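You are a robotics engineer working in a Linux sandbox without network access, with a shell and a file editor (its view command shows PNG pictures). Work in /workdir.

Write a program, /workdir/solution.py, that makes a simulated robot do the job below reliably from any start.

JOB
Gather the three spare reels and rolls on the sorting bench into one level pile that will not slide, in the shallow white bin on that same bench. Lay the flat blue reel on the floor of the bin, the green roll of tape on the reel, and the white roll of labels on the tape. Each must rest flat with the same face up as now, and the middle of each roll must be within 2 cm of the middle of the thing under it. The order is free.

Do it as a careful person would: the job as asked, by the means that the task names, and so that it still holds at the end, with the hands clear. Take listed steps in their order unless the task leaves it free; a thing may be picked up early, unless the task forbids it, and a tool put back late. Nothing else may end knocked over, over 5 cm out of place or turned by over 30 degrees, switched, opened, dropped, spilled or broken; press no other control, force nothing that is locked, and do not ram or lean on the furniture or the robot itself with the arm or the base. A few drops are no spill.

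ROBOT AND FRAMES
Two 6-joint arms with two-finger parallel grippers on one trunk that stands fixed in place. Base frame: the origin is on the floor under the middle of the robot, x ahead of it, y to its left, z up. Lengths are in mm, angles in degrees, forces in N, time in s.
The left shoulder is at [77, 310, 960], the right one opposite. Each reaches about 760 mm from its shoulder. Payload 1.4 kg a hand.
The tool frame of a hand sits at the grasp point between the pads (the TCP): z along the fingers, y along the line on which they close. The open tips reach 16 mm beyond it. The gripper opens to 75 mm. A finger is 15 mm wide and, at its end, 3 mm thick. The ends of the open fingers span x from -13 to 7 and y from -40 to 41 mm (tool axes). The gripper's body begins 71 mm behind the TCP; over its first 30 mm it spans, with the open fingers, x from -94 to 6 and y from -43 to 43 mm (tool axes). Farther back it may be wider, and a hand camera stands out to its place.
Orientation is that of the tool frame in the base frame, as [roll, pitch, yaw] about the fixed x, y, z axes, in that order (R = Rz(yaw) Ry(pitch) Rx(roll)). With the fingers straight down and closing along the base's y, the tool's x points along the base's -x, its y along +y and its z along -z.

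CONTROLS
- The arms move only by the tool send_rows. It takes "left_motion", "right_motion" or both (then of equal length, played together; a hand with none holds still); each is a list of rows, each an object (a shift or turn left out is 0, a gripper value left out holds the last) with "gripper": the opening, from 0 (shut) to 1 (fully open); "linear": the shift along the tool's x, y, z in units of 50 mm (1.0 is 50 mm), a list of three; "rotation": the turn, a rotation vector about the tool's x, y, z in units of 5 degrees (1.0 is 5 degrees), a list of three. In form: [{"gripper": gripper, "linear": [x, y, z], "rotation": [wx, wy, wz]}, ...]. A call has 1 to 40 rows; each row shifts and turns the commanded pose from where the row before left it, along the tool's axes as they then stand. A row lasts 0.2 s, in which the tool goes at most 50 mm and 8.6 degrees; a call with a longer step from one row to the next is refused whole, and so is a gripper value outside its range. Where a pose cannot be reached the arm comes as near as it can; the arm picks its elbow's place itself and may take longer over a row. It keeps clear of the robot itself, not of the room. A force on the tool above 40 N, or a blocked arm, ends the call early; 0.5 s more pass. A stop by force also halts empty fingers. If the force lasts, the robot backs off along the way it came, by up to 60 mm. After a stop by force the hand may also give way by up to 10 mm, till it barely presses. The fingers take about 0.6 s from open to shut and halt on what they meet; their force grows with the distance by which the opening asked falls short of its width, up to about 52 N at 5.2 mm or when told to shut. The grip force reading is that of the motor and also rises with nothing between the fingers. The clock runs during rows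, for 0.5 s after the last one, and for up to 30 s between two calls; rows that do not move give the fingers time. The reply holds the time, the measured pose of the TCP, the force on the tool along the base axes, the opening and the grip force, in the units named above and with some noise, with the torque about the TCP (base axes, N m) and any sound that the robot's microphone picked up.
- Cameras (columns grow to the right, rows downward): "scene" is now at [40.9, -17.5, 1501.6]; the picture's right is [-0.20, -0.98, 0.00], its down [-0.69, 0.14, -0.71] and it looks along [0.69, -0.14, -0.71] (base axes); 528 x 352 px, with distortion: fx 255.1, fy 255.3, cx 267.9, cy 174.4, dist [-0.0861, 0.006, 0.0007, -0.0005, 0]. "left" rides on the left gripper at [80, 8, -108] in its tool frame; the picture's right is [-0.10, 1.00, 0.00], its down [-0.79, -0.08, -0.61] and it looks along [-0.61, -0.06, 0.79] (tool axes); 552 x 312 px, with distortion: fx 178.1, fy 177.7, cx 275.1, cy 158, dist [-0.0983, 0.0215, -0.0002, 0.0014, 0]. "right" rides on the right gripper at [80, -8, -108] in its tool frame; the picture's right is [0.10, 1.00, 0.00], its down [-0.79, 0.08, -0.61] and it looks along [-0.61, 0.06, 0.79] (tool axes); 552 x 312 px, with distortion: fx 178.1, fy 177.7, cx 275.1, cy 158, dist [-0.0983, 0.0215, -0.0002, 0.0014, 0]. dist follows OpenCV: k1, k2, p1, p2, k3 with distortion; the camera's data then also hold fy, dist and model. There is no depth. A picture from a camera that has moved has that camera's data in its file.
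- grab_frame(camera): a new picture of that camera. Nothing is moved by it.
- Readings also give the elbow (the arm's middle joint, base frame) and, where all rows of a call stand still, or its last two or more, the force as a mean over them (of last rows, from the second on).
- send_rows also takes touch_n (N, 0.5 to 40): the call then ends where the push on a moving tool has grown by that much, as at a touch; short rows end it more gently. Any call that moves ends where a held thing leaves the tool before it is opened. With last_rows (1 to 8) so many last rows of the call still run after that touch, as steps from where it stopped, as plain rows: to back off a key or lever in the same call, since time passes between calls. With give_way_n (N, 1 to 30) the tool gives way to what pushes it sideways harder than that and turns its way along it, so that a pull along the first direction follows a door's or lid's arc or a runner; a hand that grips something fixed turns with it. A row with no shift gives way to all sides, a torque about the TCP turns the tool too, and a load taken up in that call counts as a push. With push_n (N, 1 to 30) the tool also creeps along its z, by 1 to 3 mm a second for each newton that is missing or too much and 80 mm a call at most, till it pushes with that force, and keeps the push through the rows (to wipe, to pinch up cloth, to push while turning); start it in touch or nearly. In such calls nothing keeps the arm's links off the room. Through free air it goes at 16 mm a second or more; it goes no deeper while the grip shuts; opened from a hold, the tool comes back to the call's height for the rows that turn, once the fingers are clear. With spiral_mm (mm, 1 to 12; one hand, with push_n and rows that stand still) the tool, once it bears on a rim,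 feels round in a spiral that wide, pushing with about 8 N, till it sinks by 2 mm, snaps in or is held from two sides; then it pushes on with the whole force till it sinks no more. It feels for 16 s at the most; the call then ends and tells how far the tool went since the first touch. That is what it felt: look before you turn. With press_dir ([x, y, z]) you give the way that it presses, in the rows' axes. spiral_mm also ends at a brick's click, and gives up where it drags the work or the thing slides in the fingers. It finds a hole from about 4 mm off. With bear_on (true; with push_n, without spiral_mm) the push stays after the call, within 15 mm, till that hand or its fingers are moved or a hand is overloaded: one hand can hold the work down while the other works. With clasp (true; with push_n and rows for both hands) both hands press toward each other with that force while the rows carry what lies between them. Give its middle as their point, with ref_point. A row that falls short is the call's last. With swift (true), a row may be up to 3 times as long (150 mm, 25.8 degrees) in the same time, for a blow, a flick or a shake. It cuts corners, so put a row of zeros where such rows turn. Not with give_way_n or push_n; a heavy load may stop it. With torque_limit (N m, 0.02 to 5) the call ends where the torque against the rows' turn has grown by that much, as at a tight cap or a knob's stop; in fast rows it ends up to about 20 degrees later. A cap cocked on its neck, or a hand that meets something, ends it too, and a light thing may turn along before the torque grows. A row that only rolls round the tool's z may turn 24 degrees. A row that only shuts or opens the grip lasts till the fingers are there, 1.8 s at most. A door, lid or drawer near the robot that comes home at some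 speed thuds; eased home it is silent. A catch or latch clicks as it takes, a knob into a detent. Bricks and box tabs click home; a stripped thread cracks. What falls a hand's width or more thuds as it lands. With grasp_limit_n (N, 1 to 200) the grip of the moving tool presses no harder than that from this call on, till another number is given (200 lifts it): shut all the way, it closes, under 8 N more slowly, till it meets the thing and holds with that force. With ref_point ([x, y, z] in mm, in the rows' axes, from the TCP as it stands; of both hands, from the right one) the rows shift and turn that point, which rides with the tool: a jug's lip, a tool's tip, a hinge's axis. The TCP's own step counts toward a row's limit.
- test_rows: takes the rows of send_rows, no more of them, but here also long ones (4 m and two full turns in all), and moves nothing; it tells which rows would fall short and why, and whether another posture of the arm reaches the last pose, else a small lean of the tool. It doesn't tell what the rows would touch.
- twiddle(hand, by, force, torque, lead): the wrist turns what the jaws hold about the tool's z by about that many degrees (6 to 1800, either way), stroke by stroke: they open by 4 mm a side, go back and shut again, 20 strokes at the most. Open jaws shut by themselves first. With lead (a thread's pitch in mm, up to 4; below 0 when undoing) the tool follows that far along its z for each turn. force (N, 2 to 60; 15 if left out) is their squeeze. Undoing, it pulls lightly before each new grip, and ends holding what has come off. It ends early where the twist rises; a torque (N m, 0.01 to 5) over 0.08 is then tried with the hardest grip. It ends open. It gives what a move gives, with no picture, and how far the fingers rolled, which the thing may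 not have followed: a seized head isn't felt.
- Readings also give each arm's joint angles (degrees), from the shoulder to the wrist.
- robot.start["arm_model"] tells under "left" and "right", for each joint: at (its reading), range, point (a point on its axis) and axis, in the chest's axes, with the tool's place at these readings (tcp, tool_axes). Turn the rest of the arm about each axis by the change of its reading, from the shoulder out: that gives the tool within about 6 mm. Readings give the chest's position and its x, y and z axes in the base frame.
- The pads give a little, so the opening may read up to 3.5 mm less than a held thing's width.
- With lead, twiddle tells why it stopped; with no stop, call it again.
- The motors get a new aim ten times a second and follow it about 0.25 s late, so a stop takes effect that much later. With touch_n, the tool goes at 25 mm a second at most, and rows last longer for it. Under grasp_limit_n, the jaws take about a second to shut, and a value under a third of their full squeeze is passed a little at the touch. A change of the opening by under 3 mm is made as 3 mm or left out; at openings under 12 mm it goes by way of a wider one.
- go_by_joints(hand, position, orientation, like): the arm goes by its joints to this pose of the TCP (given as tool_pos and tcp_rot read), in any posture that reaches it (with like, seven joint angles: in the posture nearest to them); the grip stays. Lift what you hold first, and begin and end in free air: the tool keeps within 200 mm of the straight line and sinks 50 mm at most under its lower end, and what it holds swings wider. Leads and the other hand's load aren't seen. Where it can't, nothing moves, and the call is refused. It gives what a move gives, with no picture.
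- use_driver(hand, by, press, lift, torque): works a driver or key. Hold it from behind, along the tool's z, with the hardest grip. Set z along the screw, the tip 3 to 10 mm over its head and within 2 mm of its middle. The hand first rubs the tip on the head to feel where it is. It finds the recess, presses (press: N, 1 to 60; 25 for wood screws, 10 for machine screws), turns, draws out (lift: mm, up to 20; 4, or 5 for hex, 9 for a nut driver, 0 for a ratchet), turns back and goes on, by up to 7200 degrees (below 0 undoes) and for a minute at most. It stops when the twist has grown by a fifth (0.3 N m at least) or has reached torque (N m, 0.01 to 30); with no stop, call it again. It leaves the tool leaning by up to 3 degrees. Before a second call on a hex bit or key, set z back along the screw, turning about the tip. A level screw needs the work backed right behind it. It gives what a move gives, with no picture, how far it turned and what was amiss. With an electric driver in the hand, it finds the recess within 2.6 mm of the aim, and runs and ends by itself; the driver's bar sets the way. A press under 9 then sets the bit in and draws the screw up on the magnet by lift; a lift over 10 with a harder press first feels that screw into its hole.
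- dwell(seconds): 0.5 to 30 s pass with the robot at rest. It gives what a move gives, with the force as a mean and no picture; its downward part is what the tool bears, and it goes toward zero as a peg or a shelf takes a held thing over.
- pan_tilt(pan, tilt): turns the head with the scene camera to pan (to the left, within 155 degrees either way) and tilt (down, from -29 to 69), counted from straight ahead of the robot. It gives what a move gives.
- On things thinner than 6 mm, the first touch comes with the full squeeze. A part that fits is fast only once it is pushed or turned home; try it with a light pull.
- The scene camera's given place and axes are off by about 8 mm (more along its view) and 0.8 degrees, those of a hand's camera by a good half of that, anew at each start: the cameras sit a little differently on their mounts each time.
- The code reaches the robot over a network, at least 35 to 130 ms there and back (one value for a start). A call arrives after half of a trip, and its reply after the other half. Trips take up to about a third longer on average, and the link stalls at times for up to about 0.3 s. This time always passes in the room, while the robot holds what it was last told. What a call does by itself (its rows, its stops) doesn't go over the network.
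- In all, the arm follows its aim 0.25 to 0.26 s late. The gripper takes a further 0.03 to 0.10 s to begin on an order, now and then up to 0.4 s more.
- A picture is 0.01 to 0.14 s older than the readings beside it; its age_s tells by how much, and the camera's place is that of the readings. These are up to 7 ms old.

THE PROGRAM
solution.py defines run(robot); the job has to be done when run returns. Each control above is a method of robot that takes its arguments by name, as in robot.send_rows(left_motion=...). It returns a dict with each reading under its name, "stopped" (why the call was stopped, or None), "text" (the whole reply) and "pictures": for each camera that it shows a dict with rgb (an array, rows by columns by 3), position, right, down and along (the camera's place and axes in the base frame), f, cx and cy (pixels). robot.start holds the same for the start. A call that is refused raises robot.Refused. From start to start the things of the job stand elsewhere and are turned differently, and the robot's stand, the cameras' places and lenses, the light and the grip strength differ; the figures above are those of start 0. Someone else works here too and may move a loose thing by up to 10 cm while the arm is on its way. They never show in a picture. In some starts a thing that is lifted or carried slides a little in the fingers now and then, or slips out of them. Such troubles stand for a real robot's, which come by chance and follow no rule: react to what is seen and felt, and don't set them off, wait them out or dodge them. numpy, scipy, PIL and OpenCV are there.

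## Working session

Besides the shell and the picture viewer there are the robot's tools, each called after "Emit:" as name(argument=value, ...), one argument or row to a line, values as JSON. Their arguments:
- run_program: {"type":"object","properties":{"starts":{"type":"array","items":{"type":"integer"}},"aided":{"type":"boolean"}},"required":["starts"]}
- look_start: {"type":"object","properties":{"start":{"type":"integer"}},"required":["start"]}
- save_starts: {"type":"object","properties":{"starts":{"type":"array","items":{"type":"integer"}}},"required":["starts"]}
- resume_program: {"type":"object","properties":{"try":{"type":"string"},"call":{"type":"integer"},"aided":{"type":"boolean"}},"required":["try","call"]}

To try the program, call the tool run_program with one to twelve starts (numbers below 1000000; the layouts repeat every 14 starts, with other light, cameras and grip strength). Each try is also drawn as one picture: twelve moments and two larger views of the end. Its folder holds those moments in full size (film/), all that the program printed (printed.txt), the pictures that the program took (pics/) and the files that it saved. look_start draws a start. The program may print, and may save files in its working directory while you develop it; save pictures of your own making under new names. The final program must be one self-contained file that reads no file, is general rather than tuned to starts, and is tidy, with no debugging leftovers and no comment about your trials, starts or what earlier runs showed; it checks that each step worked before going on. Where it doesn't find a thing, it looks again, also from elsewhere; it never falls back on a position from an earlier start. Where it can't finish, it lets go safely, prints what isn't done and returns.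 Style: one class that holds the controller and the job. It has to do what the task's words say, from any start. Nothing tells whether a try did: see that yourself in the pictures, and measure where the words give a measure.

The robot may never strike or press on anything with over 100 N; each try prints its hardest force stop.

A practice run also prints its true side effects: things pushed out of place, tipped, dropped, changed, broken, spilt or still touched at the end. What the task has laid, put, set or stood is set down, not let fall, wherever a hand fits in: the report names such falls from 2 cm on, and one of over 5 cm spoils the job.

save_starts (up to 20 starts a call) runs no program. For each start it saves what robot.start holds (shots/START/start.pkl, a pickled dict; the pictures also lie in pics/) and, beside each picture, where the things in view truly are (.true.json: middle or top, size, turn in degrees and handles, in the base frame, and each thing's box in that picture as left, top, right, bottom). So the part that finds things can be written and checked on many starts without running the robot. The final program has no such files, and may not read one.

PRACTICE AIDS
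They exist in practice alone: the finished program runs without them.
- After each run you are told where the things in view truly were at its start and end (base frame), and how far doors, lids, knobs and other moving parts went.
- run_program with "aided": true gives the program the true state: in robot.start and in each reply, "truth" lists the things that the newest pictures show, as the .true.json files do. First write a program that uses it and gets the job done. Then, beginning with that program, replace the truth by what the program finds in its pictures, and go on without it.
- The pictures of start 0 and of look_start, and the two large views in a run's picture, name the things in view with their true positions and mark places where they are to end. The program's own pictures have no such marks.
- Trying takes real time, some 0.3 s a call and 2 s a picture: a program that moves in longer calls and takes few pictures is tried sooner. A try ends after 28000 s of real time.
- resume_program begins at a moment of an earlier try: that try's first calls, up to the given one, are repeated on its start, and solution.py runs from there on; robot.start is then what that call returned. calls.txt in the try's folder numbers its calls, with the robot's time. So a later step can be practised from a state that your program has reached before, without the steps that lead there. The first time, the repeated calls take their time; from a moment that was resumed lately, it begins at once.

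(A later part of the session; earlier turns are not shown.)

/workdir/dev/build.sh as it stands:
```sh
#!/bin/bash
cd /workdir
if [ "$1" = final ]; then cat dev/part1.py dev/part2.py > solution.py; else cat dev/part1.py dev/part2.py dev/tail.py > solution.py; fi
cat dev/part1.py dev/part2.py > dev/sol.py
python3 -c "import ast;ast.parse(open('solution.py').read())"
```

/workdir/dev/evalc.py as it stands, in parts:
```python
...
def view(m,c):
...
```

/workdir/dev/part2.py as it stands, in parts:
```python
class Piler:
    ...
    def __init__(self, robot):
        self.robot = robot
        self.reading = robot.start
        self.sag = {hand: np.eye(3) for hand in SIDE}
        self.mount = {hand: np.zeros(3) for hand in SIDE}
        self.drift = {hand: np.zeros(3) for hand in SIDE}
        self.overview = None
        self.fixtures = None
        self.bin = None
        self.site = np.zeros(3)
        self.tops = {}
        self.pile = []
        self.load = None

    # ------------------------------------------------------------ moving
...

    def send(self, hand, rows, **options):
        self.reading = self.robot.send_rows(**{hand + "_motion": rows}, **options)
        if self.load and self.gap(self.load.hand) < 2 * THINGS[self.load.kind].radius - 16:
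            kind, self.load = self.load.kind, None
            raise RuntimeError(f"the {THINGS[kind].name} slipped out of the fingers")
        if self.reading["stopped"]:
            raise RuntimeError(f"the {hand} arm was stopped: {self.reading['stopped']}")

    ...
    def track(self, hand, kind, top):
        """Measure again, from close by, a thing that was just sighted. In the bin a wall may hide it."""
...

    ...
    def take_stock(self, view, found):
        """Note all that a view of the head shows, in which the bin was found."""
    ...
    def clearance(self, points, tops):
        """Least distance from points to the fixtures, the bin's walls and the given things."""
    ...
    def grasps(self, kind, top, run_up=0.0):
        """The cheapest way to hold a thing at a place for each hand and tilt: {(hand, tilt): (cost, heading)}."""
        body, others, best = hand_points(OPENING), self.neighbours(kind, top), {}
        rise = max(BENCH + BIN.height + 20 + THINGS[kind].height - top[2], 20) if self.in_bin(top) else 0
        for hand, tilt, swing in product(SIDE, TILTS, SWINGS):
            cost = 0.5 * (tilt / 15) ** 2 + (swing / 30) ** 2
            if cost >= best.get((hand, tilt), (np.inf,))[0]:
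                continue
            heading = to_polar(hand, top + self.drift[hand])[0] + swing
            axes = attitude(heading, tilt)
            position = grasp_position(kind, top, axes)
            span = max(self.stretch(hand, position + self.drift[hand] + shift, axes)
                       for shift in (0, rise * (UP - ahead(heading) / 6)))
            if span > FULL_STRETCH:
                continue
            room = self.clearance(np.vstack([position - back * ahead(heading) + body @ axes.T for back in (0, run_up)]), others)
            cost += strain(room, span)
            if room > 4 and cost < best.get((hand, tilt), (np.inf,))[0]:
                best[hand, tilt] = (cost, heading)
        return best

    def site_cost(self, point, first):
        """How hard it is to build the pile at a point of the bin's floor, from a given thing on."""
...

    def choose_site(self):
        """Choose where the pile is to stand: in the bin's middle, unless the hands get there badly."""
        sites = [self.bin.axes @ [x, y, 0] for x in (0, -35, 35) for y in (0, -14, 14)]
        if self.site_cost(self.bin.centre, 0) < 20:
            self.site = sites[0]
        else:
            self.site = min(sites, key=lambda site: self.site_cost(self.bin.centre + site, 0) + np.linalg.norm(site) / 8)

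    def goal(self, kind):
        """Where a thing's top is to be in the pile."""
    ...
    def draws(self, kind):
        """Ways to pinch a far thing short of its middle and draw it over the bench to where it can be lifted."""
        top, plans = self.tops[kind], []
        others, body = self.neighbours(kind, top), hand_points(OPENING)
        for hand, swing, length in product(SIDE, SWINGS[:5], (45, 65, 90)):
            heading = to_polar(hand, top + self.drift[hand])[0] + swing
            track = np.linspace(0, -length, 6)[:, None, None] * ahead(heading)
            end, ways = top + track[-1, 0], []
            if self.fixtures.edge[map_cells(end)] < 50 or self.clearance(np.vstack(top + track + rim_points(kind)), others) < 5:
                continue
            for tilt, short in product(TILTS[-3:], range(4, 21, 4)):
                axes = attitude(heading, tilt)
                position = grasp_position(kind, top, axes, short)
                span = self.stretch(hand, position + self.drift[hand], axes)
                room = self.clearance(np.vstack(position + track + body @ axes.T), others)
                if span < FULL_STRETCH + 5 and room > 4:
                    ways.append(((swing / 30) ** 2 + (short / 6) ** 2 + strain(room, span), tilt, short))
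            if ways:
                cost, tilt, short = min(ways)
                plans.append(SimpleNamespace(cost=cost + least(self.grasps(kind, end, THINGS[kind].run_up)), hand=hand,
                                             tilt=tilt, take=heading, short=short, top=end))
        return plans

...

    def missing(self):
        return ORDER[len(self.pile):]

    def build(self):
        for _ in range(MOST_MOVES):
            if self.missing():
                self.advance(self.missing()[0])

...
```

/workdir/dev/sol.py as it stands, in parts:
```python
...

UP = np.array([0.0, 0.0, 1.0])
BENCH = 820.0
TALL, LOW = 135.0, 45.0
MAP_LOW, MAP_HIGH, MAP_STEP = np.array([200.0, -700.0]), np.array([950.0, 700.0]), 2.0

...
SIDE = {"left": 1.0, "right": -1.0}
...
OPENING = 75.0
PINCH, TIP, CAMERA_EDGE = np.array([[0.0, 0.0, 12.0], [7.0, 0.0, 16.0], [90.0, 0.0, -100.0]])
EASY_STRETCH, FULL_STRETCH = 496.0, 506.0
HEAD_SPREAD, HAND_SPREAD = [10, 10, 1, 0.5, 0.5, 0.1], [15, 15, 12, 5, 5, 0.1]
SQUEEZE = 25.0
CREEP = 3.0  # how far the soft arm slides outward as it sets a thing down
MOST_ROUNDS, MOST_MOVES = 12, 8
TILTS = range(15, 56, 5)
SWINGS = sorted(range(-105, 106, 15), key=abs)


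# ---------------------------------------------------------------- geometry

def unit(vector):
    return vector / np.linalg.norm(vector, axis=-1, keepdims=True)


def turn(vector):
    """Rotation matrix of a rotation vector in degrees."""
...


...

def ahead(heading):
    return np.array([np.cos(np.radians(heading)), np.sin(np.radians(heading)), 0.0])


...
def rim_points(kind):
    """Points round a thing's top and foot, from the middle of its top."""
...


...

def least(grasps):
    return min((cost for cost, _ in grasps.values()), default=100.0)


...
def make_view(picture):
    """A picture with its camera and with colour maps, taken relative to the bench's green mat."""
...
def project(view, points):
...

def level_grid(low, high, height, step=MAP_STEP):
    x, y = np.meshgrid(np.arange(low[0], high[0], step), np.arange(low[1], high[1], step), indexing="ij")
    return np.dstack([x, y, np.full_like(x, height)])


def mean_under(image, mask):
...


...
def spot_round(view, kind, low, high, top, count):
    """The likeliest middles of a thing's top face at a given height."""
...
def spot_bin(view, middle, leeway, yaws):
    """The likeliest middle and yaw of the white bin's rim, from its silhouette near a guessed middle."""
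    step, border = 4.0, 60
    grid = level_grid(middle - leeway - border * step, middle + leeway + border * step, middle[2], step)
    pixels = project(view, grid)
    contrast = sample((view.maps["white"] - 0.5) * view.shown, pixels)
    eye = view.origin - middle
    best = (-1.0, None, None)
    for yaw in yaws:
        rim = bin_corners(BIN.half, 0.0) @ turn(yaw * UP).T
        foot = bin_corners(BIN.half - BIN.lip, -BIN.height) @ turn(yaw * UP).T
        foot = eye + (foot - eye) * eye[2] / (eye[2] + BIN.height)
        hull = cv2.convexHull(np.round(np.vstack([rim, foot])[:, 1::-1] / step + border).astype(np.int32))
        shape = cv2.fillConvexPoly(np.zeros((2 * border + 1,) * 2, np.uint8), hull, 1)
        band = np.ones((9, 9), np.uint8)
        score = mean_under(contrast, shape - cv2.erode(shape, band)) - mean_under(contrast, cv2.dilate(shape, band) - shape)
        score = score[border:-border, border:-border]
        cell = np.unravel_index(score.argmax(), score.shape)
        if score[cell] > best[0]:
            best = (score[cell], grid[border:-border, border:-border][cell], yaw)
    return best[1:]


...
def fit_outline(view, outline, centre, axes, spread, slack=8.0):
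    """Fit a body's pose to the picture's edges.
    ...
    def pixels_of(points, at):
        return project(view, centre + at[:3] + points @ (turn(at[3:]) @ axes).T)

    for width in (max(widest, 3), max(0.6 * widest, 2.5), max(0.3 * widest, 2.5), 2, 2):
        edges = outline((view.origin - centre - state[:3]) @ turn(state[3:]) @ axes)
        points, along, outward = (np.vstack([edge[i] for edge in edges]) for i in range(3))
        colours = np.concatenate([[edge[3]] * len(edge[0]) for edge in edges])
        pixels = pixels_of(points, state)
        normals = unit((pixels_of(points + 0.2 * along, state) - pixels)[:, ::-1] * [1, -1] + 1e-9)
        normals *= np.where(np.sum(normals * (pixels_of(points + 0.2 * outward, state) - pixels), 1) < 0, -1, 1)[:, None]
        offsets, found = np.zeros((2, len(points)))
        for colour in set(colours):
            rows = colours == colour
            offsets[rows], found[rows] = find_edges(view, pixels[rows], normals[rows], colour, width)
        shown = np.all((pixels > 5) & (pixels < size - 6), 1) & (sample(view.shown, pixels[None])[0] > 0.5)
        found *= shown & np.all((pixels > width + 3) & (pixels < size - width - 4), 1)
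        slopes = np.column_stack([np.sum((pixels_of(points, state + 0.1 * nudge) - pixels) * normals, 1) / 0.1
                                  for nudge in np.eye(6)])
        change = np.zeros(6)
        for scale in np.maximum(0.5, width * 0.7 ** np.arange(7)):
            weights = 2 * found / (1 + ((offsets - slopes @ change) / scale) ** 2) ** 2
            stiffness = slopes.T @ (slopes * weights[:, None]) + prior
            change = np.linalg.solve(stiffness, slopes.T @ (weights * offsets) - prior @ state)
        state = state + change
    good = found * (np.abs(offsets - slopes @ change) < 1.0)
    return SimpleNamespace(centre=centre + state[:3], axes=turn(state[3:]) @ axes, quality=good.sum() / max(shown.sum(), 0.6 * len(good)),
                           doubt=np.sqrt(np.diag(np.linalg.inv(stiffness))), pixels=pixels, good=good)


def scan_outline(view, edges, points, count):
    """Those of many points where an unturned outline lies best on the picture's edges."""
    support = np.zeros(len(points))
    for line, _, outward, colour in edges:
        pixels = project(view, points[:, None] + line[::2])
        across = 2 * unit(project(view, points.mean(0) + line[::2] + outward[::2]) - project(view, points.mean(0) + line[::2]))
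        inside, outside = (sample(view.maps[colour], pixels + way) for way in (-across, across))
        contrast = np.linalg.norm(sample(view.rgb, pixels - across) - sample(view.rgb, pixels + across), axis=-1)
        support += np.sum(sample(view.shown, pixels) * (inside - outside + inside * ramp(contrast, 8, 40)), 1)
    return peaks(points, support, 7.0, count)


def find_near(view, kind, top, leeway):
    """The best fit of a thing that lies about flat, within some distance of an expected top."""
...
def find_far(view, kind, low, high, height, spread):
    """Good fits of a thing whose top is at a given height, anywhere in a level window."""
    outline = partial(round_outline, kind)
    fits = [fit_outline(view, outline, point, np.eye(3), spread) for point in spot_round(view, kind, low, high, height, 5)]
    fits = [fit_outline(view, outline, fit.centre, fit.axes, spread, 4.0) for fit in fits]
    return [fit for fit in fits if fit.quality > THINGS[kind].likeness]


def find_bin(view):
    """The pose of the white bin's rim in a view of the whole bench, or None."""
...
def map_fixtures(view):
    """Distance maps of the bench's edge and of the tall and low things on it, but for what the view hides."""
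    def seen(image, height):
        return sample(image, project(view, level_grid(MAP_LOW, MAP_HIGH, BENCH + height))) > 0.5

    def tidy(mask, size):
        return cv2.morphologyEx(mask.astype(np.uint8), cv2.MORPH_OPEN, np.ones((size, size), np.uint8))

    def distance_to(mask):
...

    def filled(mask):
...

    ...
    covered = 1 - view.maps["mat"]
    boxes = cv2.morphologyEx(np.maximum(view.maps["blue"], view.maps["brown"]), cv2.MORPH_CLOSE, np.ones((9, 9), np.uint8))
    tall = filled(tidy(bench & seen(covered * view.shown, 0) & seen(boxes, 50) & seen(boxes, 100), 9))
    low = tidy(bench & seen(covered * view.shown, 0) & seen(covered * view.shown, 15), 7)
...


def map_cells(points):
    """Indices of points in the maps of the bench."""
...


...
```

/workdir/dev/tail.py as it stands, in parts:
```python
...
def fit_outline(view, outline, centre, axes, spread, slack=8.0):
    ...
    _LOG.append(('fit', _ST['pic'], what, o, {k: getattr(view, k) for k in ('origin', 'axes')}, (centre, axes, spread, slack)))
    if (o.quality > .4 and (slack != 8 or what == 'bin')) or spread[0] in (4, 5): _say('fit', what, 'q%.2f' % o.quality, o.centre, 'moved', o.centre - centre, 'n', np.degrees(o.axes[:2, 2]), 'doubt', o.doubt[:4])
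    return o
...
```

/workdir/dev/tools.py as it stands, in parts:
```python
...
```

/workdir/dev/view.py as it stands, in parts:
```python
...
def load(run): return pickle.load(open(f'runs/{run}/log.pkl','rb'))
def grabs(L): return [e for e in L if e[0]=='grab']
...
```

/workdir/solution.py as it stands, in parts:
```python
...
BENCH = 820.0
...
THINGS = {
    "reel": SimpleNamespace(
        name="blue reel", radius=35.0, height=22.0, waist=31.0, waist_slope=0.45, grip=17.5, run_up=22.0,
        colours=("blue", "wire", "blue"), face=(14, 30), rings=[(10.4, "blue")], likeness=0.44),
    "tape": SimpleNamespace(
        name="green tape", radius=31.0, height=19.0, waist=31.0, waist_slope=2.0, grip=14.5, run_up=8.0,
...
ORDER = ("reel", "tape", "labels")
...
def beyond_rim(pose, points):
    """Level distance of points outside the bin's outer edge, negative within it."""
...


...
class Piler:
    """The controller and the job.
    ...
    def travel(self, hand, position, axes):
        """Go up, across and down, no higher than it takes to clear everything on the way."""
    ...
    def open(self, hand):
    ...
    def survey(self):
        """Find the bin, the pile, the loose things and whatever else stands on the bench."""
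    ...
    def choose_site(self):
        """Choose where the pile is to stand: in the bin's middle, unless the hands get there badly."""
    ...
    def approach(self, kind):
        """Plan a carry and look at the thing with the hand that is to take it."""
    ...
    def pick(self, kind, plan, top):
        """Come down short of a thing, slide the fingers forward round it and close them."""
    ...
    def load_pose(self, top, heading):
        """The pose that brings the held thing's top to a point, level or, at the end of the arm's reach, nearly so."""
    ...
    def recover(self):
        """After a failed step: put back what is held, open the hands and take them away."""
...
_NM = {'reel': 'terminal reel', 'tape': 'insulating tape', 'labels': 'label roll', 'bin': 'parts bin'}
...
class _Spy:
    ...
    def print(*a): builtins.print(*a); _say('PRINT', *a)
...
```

```bash
cd /workdir; cat > dev/hack2.py <<'EOF'

# ---- drop experiment
def _work(self):
    rng = np.random.default_rng(int(abs(self.reading['right_tool_pos'][0]) * 10))
    self.recover(); self.survey(); self.choose_site()
    for kind in ORDER:
        try:
            plan, top = self.approach(kind)
            if plan.short: continue
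            self.pick(kind, plan, top); start = self.tops.pop(kind)
            off = rng.uniform(-25, 25)
            line = start + np.linspace(0, 1, 200)[:, None] * (self.bin.centre - start) * [1, 1, 0]
            at = line[np.abs(beyond_rim(self.bin, line) + 3.5 - off).argmin()]
            at[2] = BENCH + 50 + 26 + THINGS[kind].height
            self.travel(plan.hand, *self.load_pose(at + self.drift[plan.hand], plan.take))
            self.open(plan.hand); self.recover()
            r = self.robot.grab_frame(camera='scene')
            print(kind, 'off %.0f' % off, [(t['centre'], t['tilt']) for t in r['truth'] if t['name'] == _NM[kind]])
        except RuntimeError as e:
            print(kind, e); self.recover(); self.survey()
Piler.work = _work
EOF
dev/build.sh; cat dev/hack2.py >> solution.py
```

```text
(no output)
```

Emit:
run_program(
  starts=[3,4,6,8,10],
  aided=true,
)

```text
start 3: the program ran to its end; ended at 74 s after 49 calls; force stops 0; side effects: spare labels tipped; spare labels was dropped, not set down; spare terminals was dropped, not set down; terminal reel was let fall 7 cm into its place; picture: runs/017_start3/film.png
truly, at the start (base frame, mm): terminal reel middle [488.0, -4.0, 831.0], turned -117.0 degrees; parts bin middle [581.0, -182.0, 845.0], turned -99.0 degrees; insulating tape middle [438.0, -113.0, 829.0], turned 101.0 degrees; label roll middle [410.0, -402.0, 842.0], turned 126.0 degrees; pinion motor middle [543.0, 304.0, 841.0], turned 27.0 degrees; pinion motor middle [538.0, 259.0, 841.0], turned 166.0 degrees; pinion motor middle [542.0, 352.0, 841.0], turned 57.0 degrees; pinion motor middle [538.0, 396.0, 841.0], turned 158.0 degrees; pinion motor middle [542.0, 443.0, 841.0], turned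 64.0 degrees; pinion motor middle [587.0, 305.0, 841.0], turned 96.0 degrees; pinion motor middle [586.0, 351.0, 841.0], turned 131.0 degrees; pinion motor middle [589.0, 258.0, 841.0], turned 27.0 degrees; pinion motor middle [588.0, 396.0, 841.0], turned 46.0 degrees; pinion motor middle [589.0, 440.0, 841.0], turned -58.0 degrees; parts tray middle [610.0, 350.0, 828.0], turned -90.0 degrees; pinion motor middle [633.0, 303.0, 841.0], turned -122.0 degrees
truly, at the end (base frame, mm): terminal reel middle [448.0, -7.0, 831.0], turned -141.0 degrees; parts bin middle [581.0, -181.0, 845.0], turned -99.0 degrees; insulating tape middle [440.0, -184.0, 829.0], turned 103.0 degrees; label roll middle [463.0, -292.0, 850.0], turned 169.0 degrees
reel off 10 [([448.0, -7.0, 831.0], 180)]
tape the green tape is not where it was
labels off 22 [([463.0, -292.0, 850.0], 90)]
time 74.2 pics 16 calls 49

start 4: the program ran to its end; ended at 97 s after 67 calls; force stops 0; side effects: spare terminals was dropped, not set down; terminal reel was let fall 7 cm into its place; picture: runs/017_start4/film.png
truly, at the start (base frame, mm): terminal reel middle [566.0, 121.0, 831.0], turned -88.0 degrees; parts bin middle [465.0, -99.0, 845.0], turned 177.0 degrees; insulating tape middle [446.0, 260.0, 829.0], turned 75.0 degrees; label roll middle [467.0, -287.0, 842.0], turned -46.0 degrees; pinion motor middle [538.0, 359.0, 841.0], turned 166.0 degrees; pinion motor middle [543.0, 404.0, 841.0], turned 27.0 degrees; pinion motor middle [589.0, 358.0, 841.0], turned 27.0 degrees; pinion motor middle [542.0, 452.0, 841.0], turned 57.0 degrees; pinion motor middle [587.0, 405.0, 841.0], turned 96.0 degrees; pinion motor middle [632.0, 357.0, 841.0], turned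 -103.0 degrees; pinion motor middle [538.0, 496.0, 841.0], turned 158.0 degrees; pinion motor middle [586.0, 451.0, 841.0], turned 131.0 degrees
truly, at the end (base frame, mm): terminal reel middle [484.0, -123.0, 835.0], turned 86.0 degrees; parts bin middle [465.0, -98.0, 845.0], turned 177.0 degrees; insulating tape middle [492.0, 205.0, 829.0], turned 72.0 degrees; label roll middle [469.0, -287.0, 842.0], turned -43.0 degrees; pinion motor middle [542.0, 543.0, 841.0], turned 64.0 degrees; pinion motor middle [538.0, 496.0, 841.0], turned 158.0 degrees; pinion motor middle [542.0, 452.0, 841.0], turned 57.0 degrees
reel off -18 [([484.0, -123.0, 835.0], 180)]
tape the green tape slipped out of the fingers
labels the white label roll slipped out of the fingers
time 97.2 pics 20 calls 67

start 6: the program ran to its end; ended at 103 s after 65 calls; force stops 0; side effects: insulating tape tipped; spare labels was dropped, not set down; spare terminals was dropped, not set down; terminal reel was let fall 6 cm into its place; picture: runs/017_start6/film.png
truly, at the start (base frame, mm): terminal reel middle [554.0, 192.0, 831.0], turned -55.0 degrees; parts bin middle [512.0, -42.0, 845.0], turned 86.0 degrees; insulating tape middle [439.0, 234.0, 829.0], turned 50.0 degrees; label roll middle [501.0, -193.0, 842.0], turned -85.0 degrees; pinion motor middle [538.0, 459.0, 841.0], turned 166.0 degrees; pinion motor middle [543.0, 504.0, 841.0], turned 27.0 degrees; pinion motor middle [589.0, 458.0, 841.0], turned 27.0 degrees; pinion motor middle [587.0, 505.0, 841.0], turned 96.0 degrees; pinion motor middle [632.0, 457.0, 841.0], turned -103.0 degrees; pinion motor middle [542.0, 552.0, 841.0], turned 57.0 degrees
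truly, at the end (base frame, mm): terminal reel middle [511.0, -19.0, 835.0], turned -63.0 degrees; parts bin middle [512.0, -41.0, 845.0], turned 86.0 degrees; insulating tape middle [483.0, 24.0, 847.0], turned -2.0 degrees; label roll middle [403.0, -184.0, 842.0], turned -85.0 degrees; pinion motor middle [538.0, 596.0, 841.0], turned 158.0 degrees; pinion motor middle [542.0, 552.0, 841.0], turned 57.0 degrees; pinion motor middle [543.0, 504.0, 841.0], turned 27.0 degrees
reel off -16 [([511.0, -18.0, 835.0], 180)]
tape off -18 [([483.0, 24.0, 847.0], 151)]
labels off -13 [([403.0, -184.0, 842.0], 0)]
time 102.9 pics 19 calls 65

start 8: the program ran to its end; ended at 89 s after 54 calls; force stops 0; side effects: insulating tape tipped; insulating tape was dropped, not set down; picture: runs/017_start8/film.png
truly, at the start (base frame, mm): terminal reel middle [531.0, 89.0, 831.0], turned -37.0 degrees; parts bin middle [465.0, -74.0, 845.0], turned -159.0 degrees; insulating tape middle [366.0, 188.0, 829.0], turned -10.0 degrees; label roll middle [536.0, -320.0, 842.0], turned 144.0 degrees; pinion motor middle [438.0, 259.0, 841.0], turned 166.0 degrees; pinion motor middle [443.0, 304.0, 841.0], turned 27.0 degrees; pinion motor middle [489.0, 258.0, 841.0], turned 27.0 degrees; pinion motor middle [487.0, 305.0, 841.0], turned 96.0 degrees; pinion motor middle [442.0, 352.0, 841.0], turned 57.0 degrees; pinion motor middle [532.0, 257.0, 841.0], turned -103.0 degrees; pinion motor middle [486.0, 351.0, 841.0], turned 131.0 degrees; pinion motor middle [533.0, 303.0, 841.0], turned -122.0 degrees; pinion motor middle [438.0, 396.0, 841.0], turned 158.0 degrees; parts tray middle [510.0, 350.0, 828.0], turned -90.0 degrees; pinion motor middle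 [534.0, 351.0, 841.0], turned 80.0 degrees; pinion motor middle [488.0, 396.0, 841.0], turned 46.0 degrees
truly, at the end (base frame, mm): terminal reel middle [469.0, 161.0, 831.0], turned -36.0 degrees; parts bin middle [465.0, -74.0, 845.0], turned -159.0 degrees; insulating tape middle [448.0, -90.0, 833.0], turned 17.0 degrees; label roll middle [487.0, -139.0, 892.0], turned 145.0 degrees; pinion motor middle [442.0, 443.0, 841.0], turned 64.0 degrees; pinion motor middle [438.0, 396.0, 841.0], turned 158.0 degrees; sealed motor can carton middle [530.0, -650.0, 885.0], turned -92.0 degrees; pinion motor middle [489.0, 440.0, 841.0], turned -58.0 degrees; pinion motor middle [442.0, 352.0, 841.0], turned 57.0 degrees; pinion motor middle [488.0, 396.0, 841.0], turned 46.0 degrees
reel the blue reel is not where it was
tape off -25 [([448.0, -90.0, 833.0], 180)]
labels off -7 [([487.0, -139.0, 892.0], 0)]
time 88.5 pics 17 calls 54

start 10: the program ran to its end; ended at 89 s after 69 calls; force stops 0; side effects: spare labels tipped; insulating tape tipped; spare labels was dropped, not set down; picture: runs/017_start10/film.png
truly, at the start (base frame, mm): terminal reel middle [479.0, 254.0, 831.0], turned -173.0 degrees; parts bin middle [410.0, 36.0, 845.0], turned -91.0 degrees; insulating tape middle [361.0, 254.0, 829.0], turned 153.0 degrees; label roll middle [519.0, -236.0, 842.0], turned 119.0 degrees; pinion motor middle [488.0, 359.0, 841.0], turned 166.0 degrees; pinion motor middle [493.0, 404.0, 841.0], turned 27.0 degrees; pinion motor middle [539.0, 358.0, 841.0], turned 27.0 degrees; pinion motor middle [492.0, 452.0, 841.0], turned 57.0 degrees; pinion motor middle [488.0, 496.0, 841.0], turned 158.0 degrees; pinion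 motor middle [582.0, 357.0, 841.0], turned -103.0 degrees; sealed motor can carton middle [580.0, -550.0, 885.0], turned -92.0 degrees; pinion motor middle [583.0, 403.0, 841.0], turned -122.0 degrees; parts tray middle [560.0, 450.0, 828.0], turned -90.0 degrees; pinion motor middle [538.0, 496.0, 841.0], turned 46.0 degrees; pinion motor middle [492.0, 543.0, 841.0], turned 64.0 degrees; pinion motor middle [628.0, 356.0, 841.0], turned -103.0 degrees
truly, at the end (base frame, mm): terminal reel middle [424.0, 185.0, 855.0], turned 165.0 degrees; parts bin middle [410.0, 36.0, 845.0], turned -91.0 degrees; insulating tape middle [329.0, 169.0, 851.0], turned -3.0 degrees; label roll middle [438.0, 62.0, 846.0], turned -152.0 degrees; pinion motor middle [488.0, 496.0, 841.0], turned 158.0 degrees; pinion motor middle [492.0, 543.0, 841.0], turned 64.0 degrees; pinion motor middle [492.0, 452.0, 841.0], turned 57.0 degrees; pinion motor middle [493.0, 404.0, 841.0], turned 27.0 degrees; pinion motor middle [488.0, 359.0, 841.0], turned 166.0 degrees; pinion motor middle [539.0, 540.0, 841.0], turned -58.0 degrees; pinion motor middle [538.0, 496.0, 841.0], turned 46.0 degrees; pinion motor middle [536.0, 451.0, 841.0], turned 131.0 degrees; pinion motor middle [537.0, 405.0, 841.0], turned 96.0 degrees; sealed motor can carton middle [580.0, -550.0, 885.0], turned -92.0 degrees
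reel off -7 [([425.0, 183.0, 855.0], 90)]
tape off -7 [([329.0, 169.0, 851.0], 90)]
labels off -17 [([438.0, 62.0, 846.0], 180)]
time 89.1 pics 21 calls 69
```

```bash
cd /workdir; dev/build.sh final; python3 - <<'EOF'
import ast,re
src=open('solution.py').read(); t=ast.parse(src)
names=[n.name for n in ast.walk(t) if isinstance(n,(ast.FunctionDef,ast.ClassDef))]
names+=[x.id for n in t.body if isinstance(n,ast.Assign) for tg in n.targets for x in ast.walk(tg) if isinstance(x,ast.Name)]
names+=[k.arg for n in ast.walk(t) if isinstance(n,ast.Call) and getattr(n.func,'id','')=='SimpleNamespace' for k in n.keywords]
for n in sorted(set(names)):
    c=len(re.findall(r'\b'+n+r'\b',src))
    if c<2 : print('unused?',n,c)
for a in ('doubt','pixels','good','quality','origin','heading','likeness','waist_slope','name','run_up','last','short','edge','wall','lip'): print(a,len(re.findall(r'\.'+a+r'\b',src)),end='; ')
print()
for i,l in enumerate(src.split('\n'),1):
    if len(l)>120: print(i,len(l),l.strip()[:70])
print(len(src.split('\n')))
EOF
grep -n '"mat"\|"cream"\|"brown"\|"green"\|"wire"\|"black"\|"bright"\|"lime"' solution.py | cut -c1-60 | wc -l
```

```text
unused? __init__ 1
unused? run 1
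doubt 0; pixels 0; good 0; quality 13; origin 16; heading 2; likeness 1; waist_slope 1; name 11; run_up 4; last 3; short 3; edge 2; wall 2; lip 3; 
276 124 score = mean_under(contrast, shape - cv2.erode(shape, band)) - mean_un
377 121 normals *= np.where(np.sum(normals * (pixels_of(points + 0.2 * outward
393 138 return SimpleNamespace(centre=centre + state[:3], axes=turn(state[3:])
402 127 across = 2 * unit(project(view, points.mean(0) + line[::2] + outward[:
430 123 fits = [fit_outline(view, outline, point, np.eye(3), spread) for point
484 123 boxes = cv2.morphologyEx(np.maximum(view.maps["blue"], view.maps["brow
800 128 room = self.clearance(np.vstack([position - back * ahead(heading) + bo
817 121 self.site = min(sites, key=lambda site: self.site_cost(self.bin.centre
844 128 if self.fixtures.edge[map_cells(end)] < 50 or self.clearance(np.vstack
884 121 """Go to where the hand's camera sees a thing whole. Returns the view 
1056
16
```

```bash
cd /workdir; cp dev/part1.py dev/part1_v5.py; cp dev/part2.py dev/part2_v5.py; cp dev/sol.py dev/sol_v5.py; python3 - <<'EOF'
def rep(a,b):
    global s
    assert s.count(a)==1,(a,s.count(a)); s=s.replace(a,b)
p='dev/part1.py'; s=open(p).read()
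rep("""        score = mean_under(contrast, shape - cv2.erode(shape, band)) - mean_under(contrast, cv2.dilate(shape, band) - shape)
        score = score[border:-border, border:-border]
""","""        inside, outside = shape - cv2.erode(shape, band), cv2.dilate(shape, band) - shape
        score = (mean_under(contrast, inside) - mean_under(contrast, outside))[border:-border, border:-border]
""")
rep("""        normals *= np.where(np.sum(normals * (pixels_of(points + 0.2 * outward, state) - pixels), 1) < 0, -1, 1)[:, None]
""","""        normals[np.sum(normals * (pixels_of(points + 0.2 * outward, state) - pixels), 1) < 0] *= -1
""")
rep("""    return SimpleNamespace(centre=centre + state[:3], axes=turn(state[3:]) @ axes, quality=good.sum() / max(shown.sum(), 0.6 * len(good)),
                           doubt=np.sqrt(np.diag(np.linalg.inv(stiffness))), pixels=pixels, good=good)
""","""    return SimpleNamespace(centre=centre + state[:3], axes=turn(state[3:]) @ axes,
                           quality=good.sum() / max(shown.sum(), 0.6 * len(good)))
""")
rep("""        pixels = project(view, points[:, None] + line[::2])
        across = 2 * unit(project(view, points.mean(0) + line[::2] + outward[::2]) - project(view, points.mean(0) + line[::2]))
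""","""        pixels, typical = project(view, points[:, None] + line[::2]), points.mean(0) + line[::2]
        across = 2 * unit(project(view, typical + outward[::2]) - project(view, typical))
""")
rep("""    fits = [fit_outline(view, outline, point, np.eye(3), spread) for point in spot_round(view, kind, low, high, height, 5)]
""","""    fits = [fit_outline(view, outline, point, np.eye(3), spread)
            for point in spot_round(view, kind, low, high, height, 5)]
""")
rep("""    boxes = cv2.morphologyEx(np.maximum(view.maps["blue"], view.maps["brown"]), cv2.MORPH_CLOSE, np.ones((9, 9), np.uint8))
""","""    boxes = np.maximum(view.maps["blue"], view.maps["brown"])
    boxes = cv2.morphologyEx(boxes, cv2.MORPH_CLOSE, np.ones((9, 9), np.uint8))
""")
rep("""UP = np.array([0.0, 0.0, 1.0])
BENCH = 820.0
TALL, LOW = 135.0, 45.0
""","""UP = np.array([0.0, 0.0, 1.0])
BENCH = 820.0
TALL, LOW = 135.0, 45.0  # the heights of the boxes and of the other fixtures on the bench
""")
rep("""PINCH, TIP, CAMERA_EDGE = np.array([[0.0, 0.0, 12.0], [7.0, 0.0, 16.0], [90.0, 0.0, -100.0]])
EASY_STRETCH, FULL_STRETCH = 496.0, 506.0
HEAD_SPREAD, HAND_SPREAD = [10, 10, 1, 0.5, 0.5, 0.1], [15, 15, 12, 5, 5, 0.1]
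SQUEEZE = 25.0
CREEP = 3.0  # how far the soft arm slides outward as it sets a thing down
MOST_ROUNDS, MOST_MOVES = 12, 8
TILTS = range(15, 56, 5)
SWINGS = sorted(range(-105, 106, 15), key=abs)
""","""SQUEEZE = 25.0
PINCH, TIP, CAMERA_EDGE = np.array([[0.0, 0.0, 12.0], [7.0, 0.0, 16.0], [90.0, 0.0, -100.0]])  # in the tool frame
EASY_STRETCH, FULL_STRETCH = 496.0, 506.0  # from the shoulder to the wrist
CREEP = 3.0  # how far the soft arm slides outward as it sets a thing down
TILTS = range(15, 56, 5)  # of the fingers, from straight down
SWINGS = sorted(range(-105, 106, 15), key=abs)  # of the hand's heading, from the arm's own

HEAD_SPREAD, HAND_SPREAD = [10, 10, 1, 0.5, 0.5, 0.1], [15, 15, 12, 5, 5, 0.1]  # see fit_outline
MOST_ROUNDS, MOST_MOVES = 12, 8  # surveys in all, and moves after each
""")
rep("""def ahead(heading):
""","""def ahead(heading):
    \"\"\"The level direction of a heading.\"\"\"
""")
rep("""def least(grasps):
""","""def least(grasps):
    \"\"\"The cost of the cheapest grasp; high if there is none.\"\"\"
""")
rep("""def level_grid(low, high, height, step=MAP_STEP):
""","""def level_grid(low, high, height, step=MAP_STEP):
    \"\"\"A grid of points at one height, between two corners.\"\"\"
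""")
open(p,'w').write(s)

p='dev/part2.py'; s=open(p).read()
rep("""            room = self.clearance(np.vstack([position - back * ahead(heading) + body @ axes.T for back in (0, run_up)]), others)
""","""            points = position + body @ axes.T
            room = self.clearance(np.vstack([points, points - run_up * ahead(heading)]), others)
""")
rep("""        sites = [self.bin.axes @ [x, y, 0] for x in (0, -35, 35) for y in (0, -14, 14)]
        if self.site_cost(self.bin.centre, 0) < 20:
            self.site = sites[0]
        else:
            self.site = min(sites, key=lambda site: self.site_cost(self.bin.centre + site, 0) + np.linalg.norm(site) / 8)
""","""        if self.site_cost(self.bin.centre, 0) < 20:
            self.site = np.zeros(3)
        else:
            self.site = min((self.bin.axes @ [x, y, 0] for x in (0, -35, 35) for y in (0, -14, 14)),
                            key=lambda site: self.site_cost(self.bin.centre + site, 0) + np.linalg.norm(site) / 8)
""")
rep("""            end, ways = top + track[-1, 0], []
            if self.fixtures.edge[map_cells(end)] < 50 or self.clearance(np.vstack(top + track + rim_points(kind)), others) < 5:
""","""            end, swept, ways = top + track[-1, 0], np.vstack(top + track + rim_points(kind)), []
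            if self.fixtures.edge[map_cells(end)] < 50 or self.clearance(swept, others) < 5:
""")
rep("""\"\"\"Go to where the hand's camera sees a thing whole. Returns the view and the thing's top in the hand's frame.\"\"\"""",
    """\"\"\"Go to where the hand's camera sees a thing whole. Returns the view and its top in the hand's frame.\"\"\"""")
rep("""        self.sag = {hand: np.eye(3) for hand in SIDE}
        self.mount = {hand: np.zeros(3) for hand in SIDE}
        self.drift = {hand: np.zeros(3) for hand in SIDE}
        self.overview = None
        self.fixtures = None
        self.bin = None
        self.site = np.zeros(3)
        self.tops = {}
        self.pile = []
        self.load = None
""","""        self.sag = {hand: np.eye(3) for hand in SIDE}  # the tool's true axes in those that are read
        self.mount = {hand: np.zeros(3) for hand in SIDE}  # the hand camera's offset from its given place
        self.drift = {hand: np.zeros(3) for hand in SIDE}
        self.overview = None  # the head's last view of the bench
        self.fixtures = None
        self.bin = None
        self.site = np.zeros(3)  # of the pile, from the bin's middle
        self.tops = {}  # the middle of each thing's top
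        self.pile = []
        self.load = None  # what a hand holds, and how
""")
rep("""    def send(self, hand, rows, **options):
""","""    def send(self, hand, rows, **options):
        \"\"\"Play rows, and check that they ran through and that the load is still held.\"\"\"
""")
rep("""    def build(self):
""","""    def build(self):
        \"\"\"Add the missing things to the pile, from the bottom up.\"\"\"
""")
rep("""    def missing(self):
""","""    def missing(self):
        \"\"\"The things that are not in the pile yet.\"\"\"
""")
rep("""        \"\"\"After a failed step: put back what is held, open the hands and take them away.\"\"\"""","""        \"\"\"Put back what is held, open the hands and take them away.\"\"\"""")
open(p,'w').write(s)

p='dev/tail.py'; s=open(p).read()
s=s.replace(", 'doubt', o.doubt[:4]","")
open(p,'w').write(s)
EOF
dev/build.sh final; awk 'length>120{print FILENAME": "FNR}' solution.py
cat > dev/same.py <<'EOF'
from tools import *
import sol, sol_v5
class R: pass
for run in ('016_start28','016_start34','012_start43'):
    g=[e for e in grabs(load(run)) if e[1]=='scene'][0]; out=[]
    for m in (sol,sol_v5):
        r=R(); r.start=g[3]; p=m.Piler(r); V=m.make_view(g[2]['pictures']['scene']); p.take_stock(V,m.find_bin(V)); p.choose_site(); pl=p.plan('reel')
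        f=m.find_near(V,'tape',p.tops['tape'],25.)
        out.append(np.hstack([*p.tops.values(),p.bin.centre,p.site,pl.cost,pl.top,f.centre,p.fixtures.tall.sum(),len(p.draws('reel'))]))
    print(run,np.abs(out[0]-out[1]).max())
EOF
python3 dev/same.py; sed -n 1,56p solution.py; sed -n '/def recover/,$p' solution.py
```

```text
016_start28 0.0
016_start34 0.0
012_start43 0.0
"""Pile the blue reel, the green tape and the white label roll in the white bin.

The head camera maps the bench. Every grasp and every set-down is then steered by the
hand's own camera, which is first calibrated on the fingers that it sees.
Lengths are in mm, angles in degrees.
"""
from functools import partial
from itertools import product
from types import SimpleNamespace

import cv2
import numpy as np
from scipy.spatial.transform import Rotation

UP = np.array([0.0, 0.0, 1.0])
BENCH = 820.0
TALL, LOW = 135.0, 45.0  # the heights of the boxes and of the other fixtures on the bench
MAP_LOW, MAP_HIGH, MAP_STEP = np.array([200.0, -700.0]), np.array([950.0, 700.0]), 2.0

# waist: the radius at half height, whose edges show in views flatter than waist_slope.
# grip: how far below the top the fingertips reach. run_up: how far short of the thing the fingers come down.
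# colours: of the top, the waist and the foot. face: the radii between which the top has its colour.
# rings: inner edges of coloured rings on the top. likeness: the least quality of a fit from afar.
THINGS = {
    "reel": SimpleNamespace(
        name="blue reel", radius=35.0, height=22.0, waist=31.0, waist_slope=0.45, grip=17.5, run_up=22.0,
        colours=("blue", "wire", "blue"), face=(14, 30), rings=[(10.4, "blue")], likeness=0.44),
    "tape": SimpleNamespace(
        name="green tape", radius=31.0, height=19.0, waist=31.0, waist_slope=2.0, grip=14.5, run_up=8.0,
        colours=("lime", "lime", "green"), face=(23, 28), rings=[(20.5, "lime"), (16.6, "cream")], likeness=0.25),
    "labels": SimpleNamespace(
        name="white label roll", radius=30.0, height=45.0, waist=26.0, waist_slope=2.0, grip=21.0, run_up=8.0,
        colours=("white", "white", "white"), face=(14, 26), rings=[(10.4, "white")], likeness=0.65),
}
ORDER = ("reel", "tape", "labels")
BIN = SimpleNamespace(half=np.array([103.5, 73.5]), height=50.0, lip=4.5, wall=7.0, floor=3.0)

ARM_AXIS = {"left": np.array([60.0, 300.0]), "right": np.array([60.0, -300.0])}
SIDE = {"left": 1.0, "right": -1.0}
OTHER = {"left": "right", "right": "left"}
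OPENING = 75.0
SQUEEZE = 25.0
PINCH, TIP, CAMERA_EDGE = np.array([[0.0, 0.0, 12.0], [7.0, 0.0, 16.0], [90.0, 0.0, -100.0]])  # in the tool frame
EASY_STRETCH, FULL_STRETCH = 496.0, 506.0  # from the shoulder to the wrist
CREEP = 3.0  # how far the soft arm slides outward as it sets a thing down
TILTS = range(15, 56, 5)  # of the fingers, from straight down
SWINGS = sorted(range(-105, 106, 15), key=abs)  # of the hand's heading, from the arm's own

HEAD_SPREAD, HAND_SPREAD = [10, 10, 1, 0.5, 0.5, 0.1], [15, 15, 12, 5, 5, 0.1]  # see fit_outline
MOST_ROUNDS, MOST_MOVES = 12, 8  # surveys in all, and moves after each


# ---------------------------------------------------------------- geometry

def unit(vector):
    return vector / np.linalg.norm(vector, axis=-1, keepdims=True)
    def recover(self):
        """Put back what is held, open the hands and take them away."""
        if self.load:
            load = self.load
            self.travel(load.hand, *self.load_pose(load.origin + 25 * UP, load.heading))
            self.set_down(load.origin, load.heading, anyhow=True)
        for hand in SIDE:
            if self.gap(hand) < OPENING - 2:
                self.open(hand)
            self.park(hand)

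    # ------------------------------------------------------------ the job

    def advance(self, kind):
        """Bring a thing one step nearer to its place in the pile."""
        if kind not in self.tops:
            self.search(kind)
        if not self.pile:
            self.choose_site()
        top = self.tops[kind]
        if self.in_place(kind, top) and not self.grasps(kind, top, THINGS[kind].run_up):
            self.pile.append(kind)
        else:
            plan, top = self.approach(kind)
            (self.draw if plan.short else self.carry)(kind, plan, top)

    def missing(self):
        """The things that are not in the pile yet."""
        return ORDER[len(self.pile):]

    def build(self):
        """Add the missing things to the pile, from the bottom up."""
        for _ in range(MOST_MOVES):
            if self.missing():
                self.advance(self.missing()[0])

    def attempt(self, step):
        """Whether a step goes through."""
        try:
            step()
        except (RuntimeError, self.robot.Refused) as trouble:
            print(f"Trouble: {trouble}.")
            return False
        return True

    def work(self):
        """Survey the bench and pile what is missing, till a survey finds the pile whole."""
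        for _ in range(MOST_ROUNDS):
            if self.attempt(self.recover) and self.attempt(self.survey):
                if not self.missing():
                    break
                self.attempt(self.build)
        for _ in range(3):
            if self.attempt(self.recover):
                break
        names = ", ".join(THINGS[kind].name for kind in self.missing())
        print(f"Not piled in the white bin: {names}." if names else "The pile is in the white bin.")


def run(robot):
    Piler(robot).work()
```

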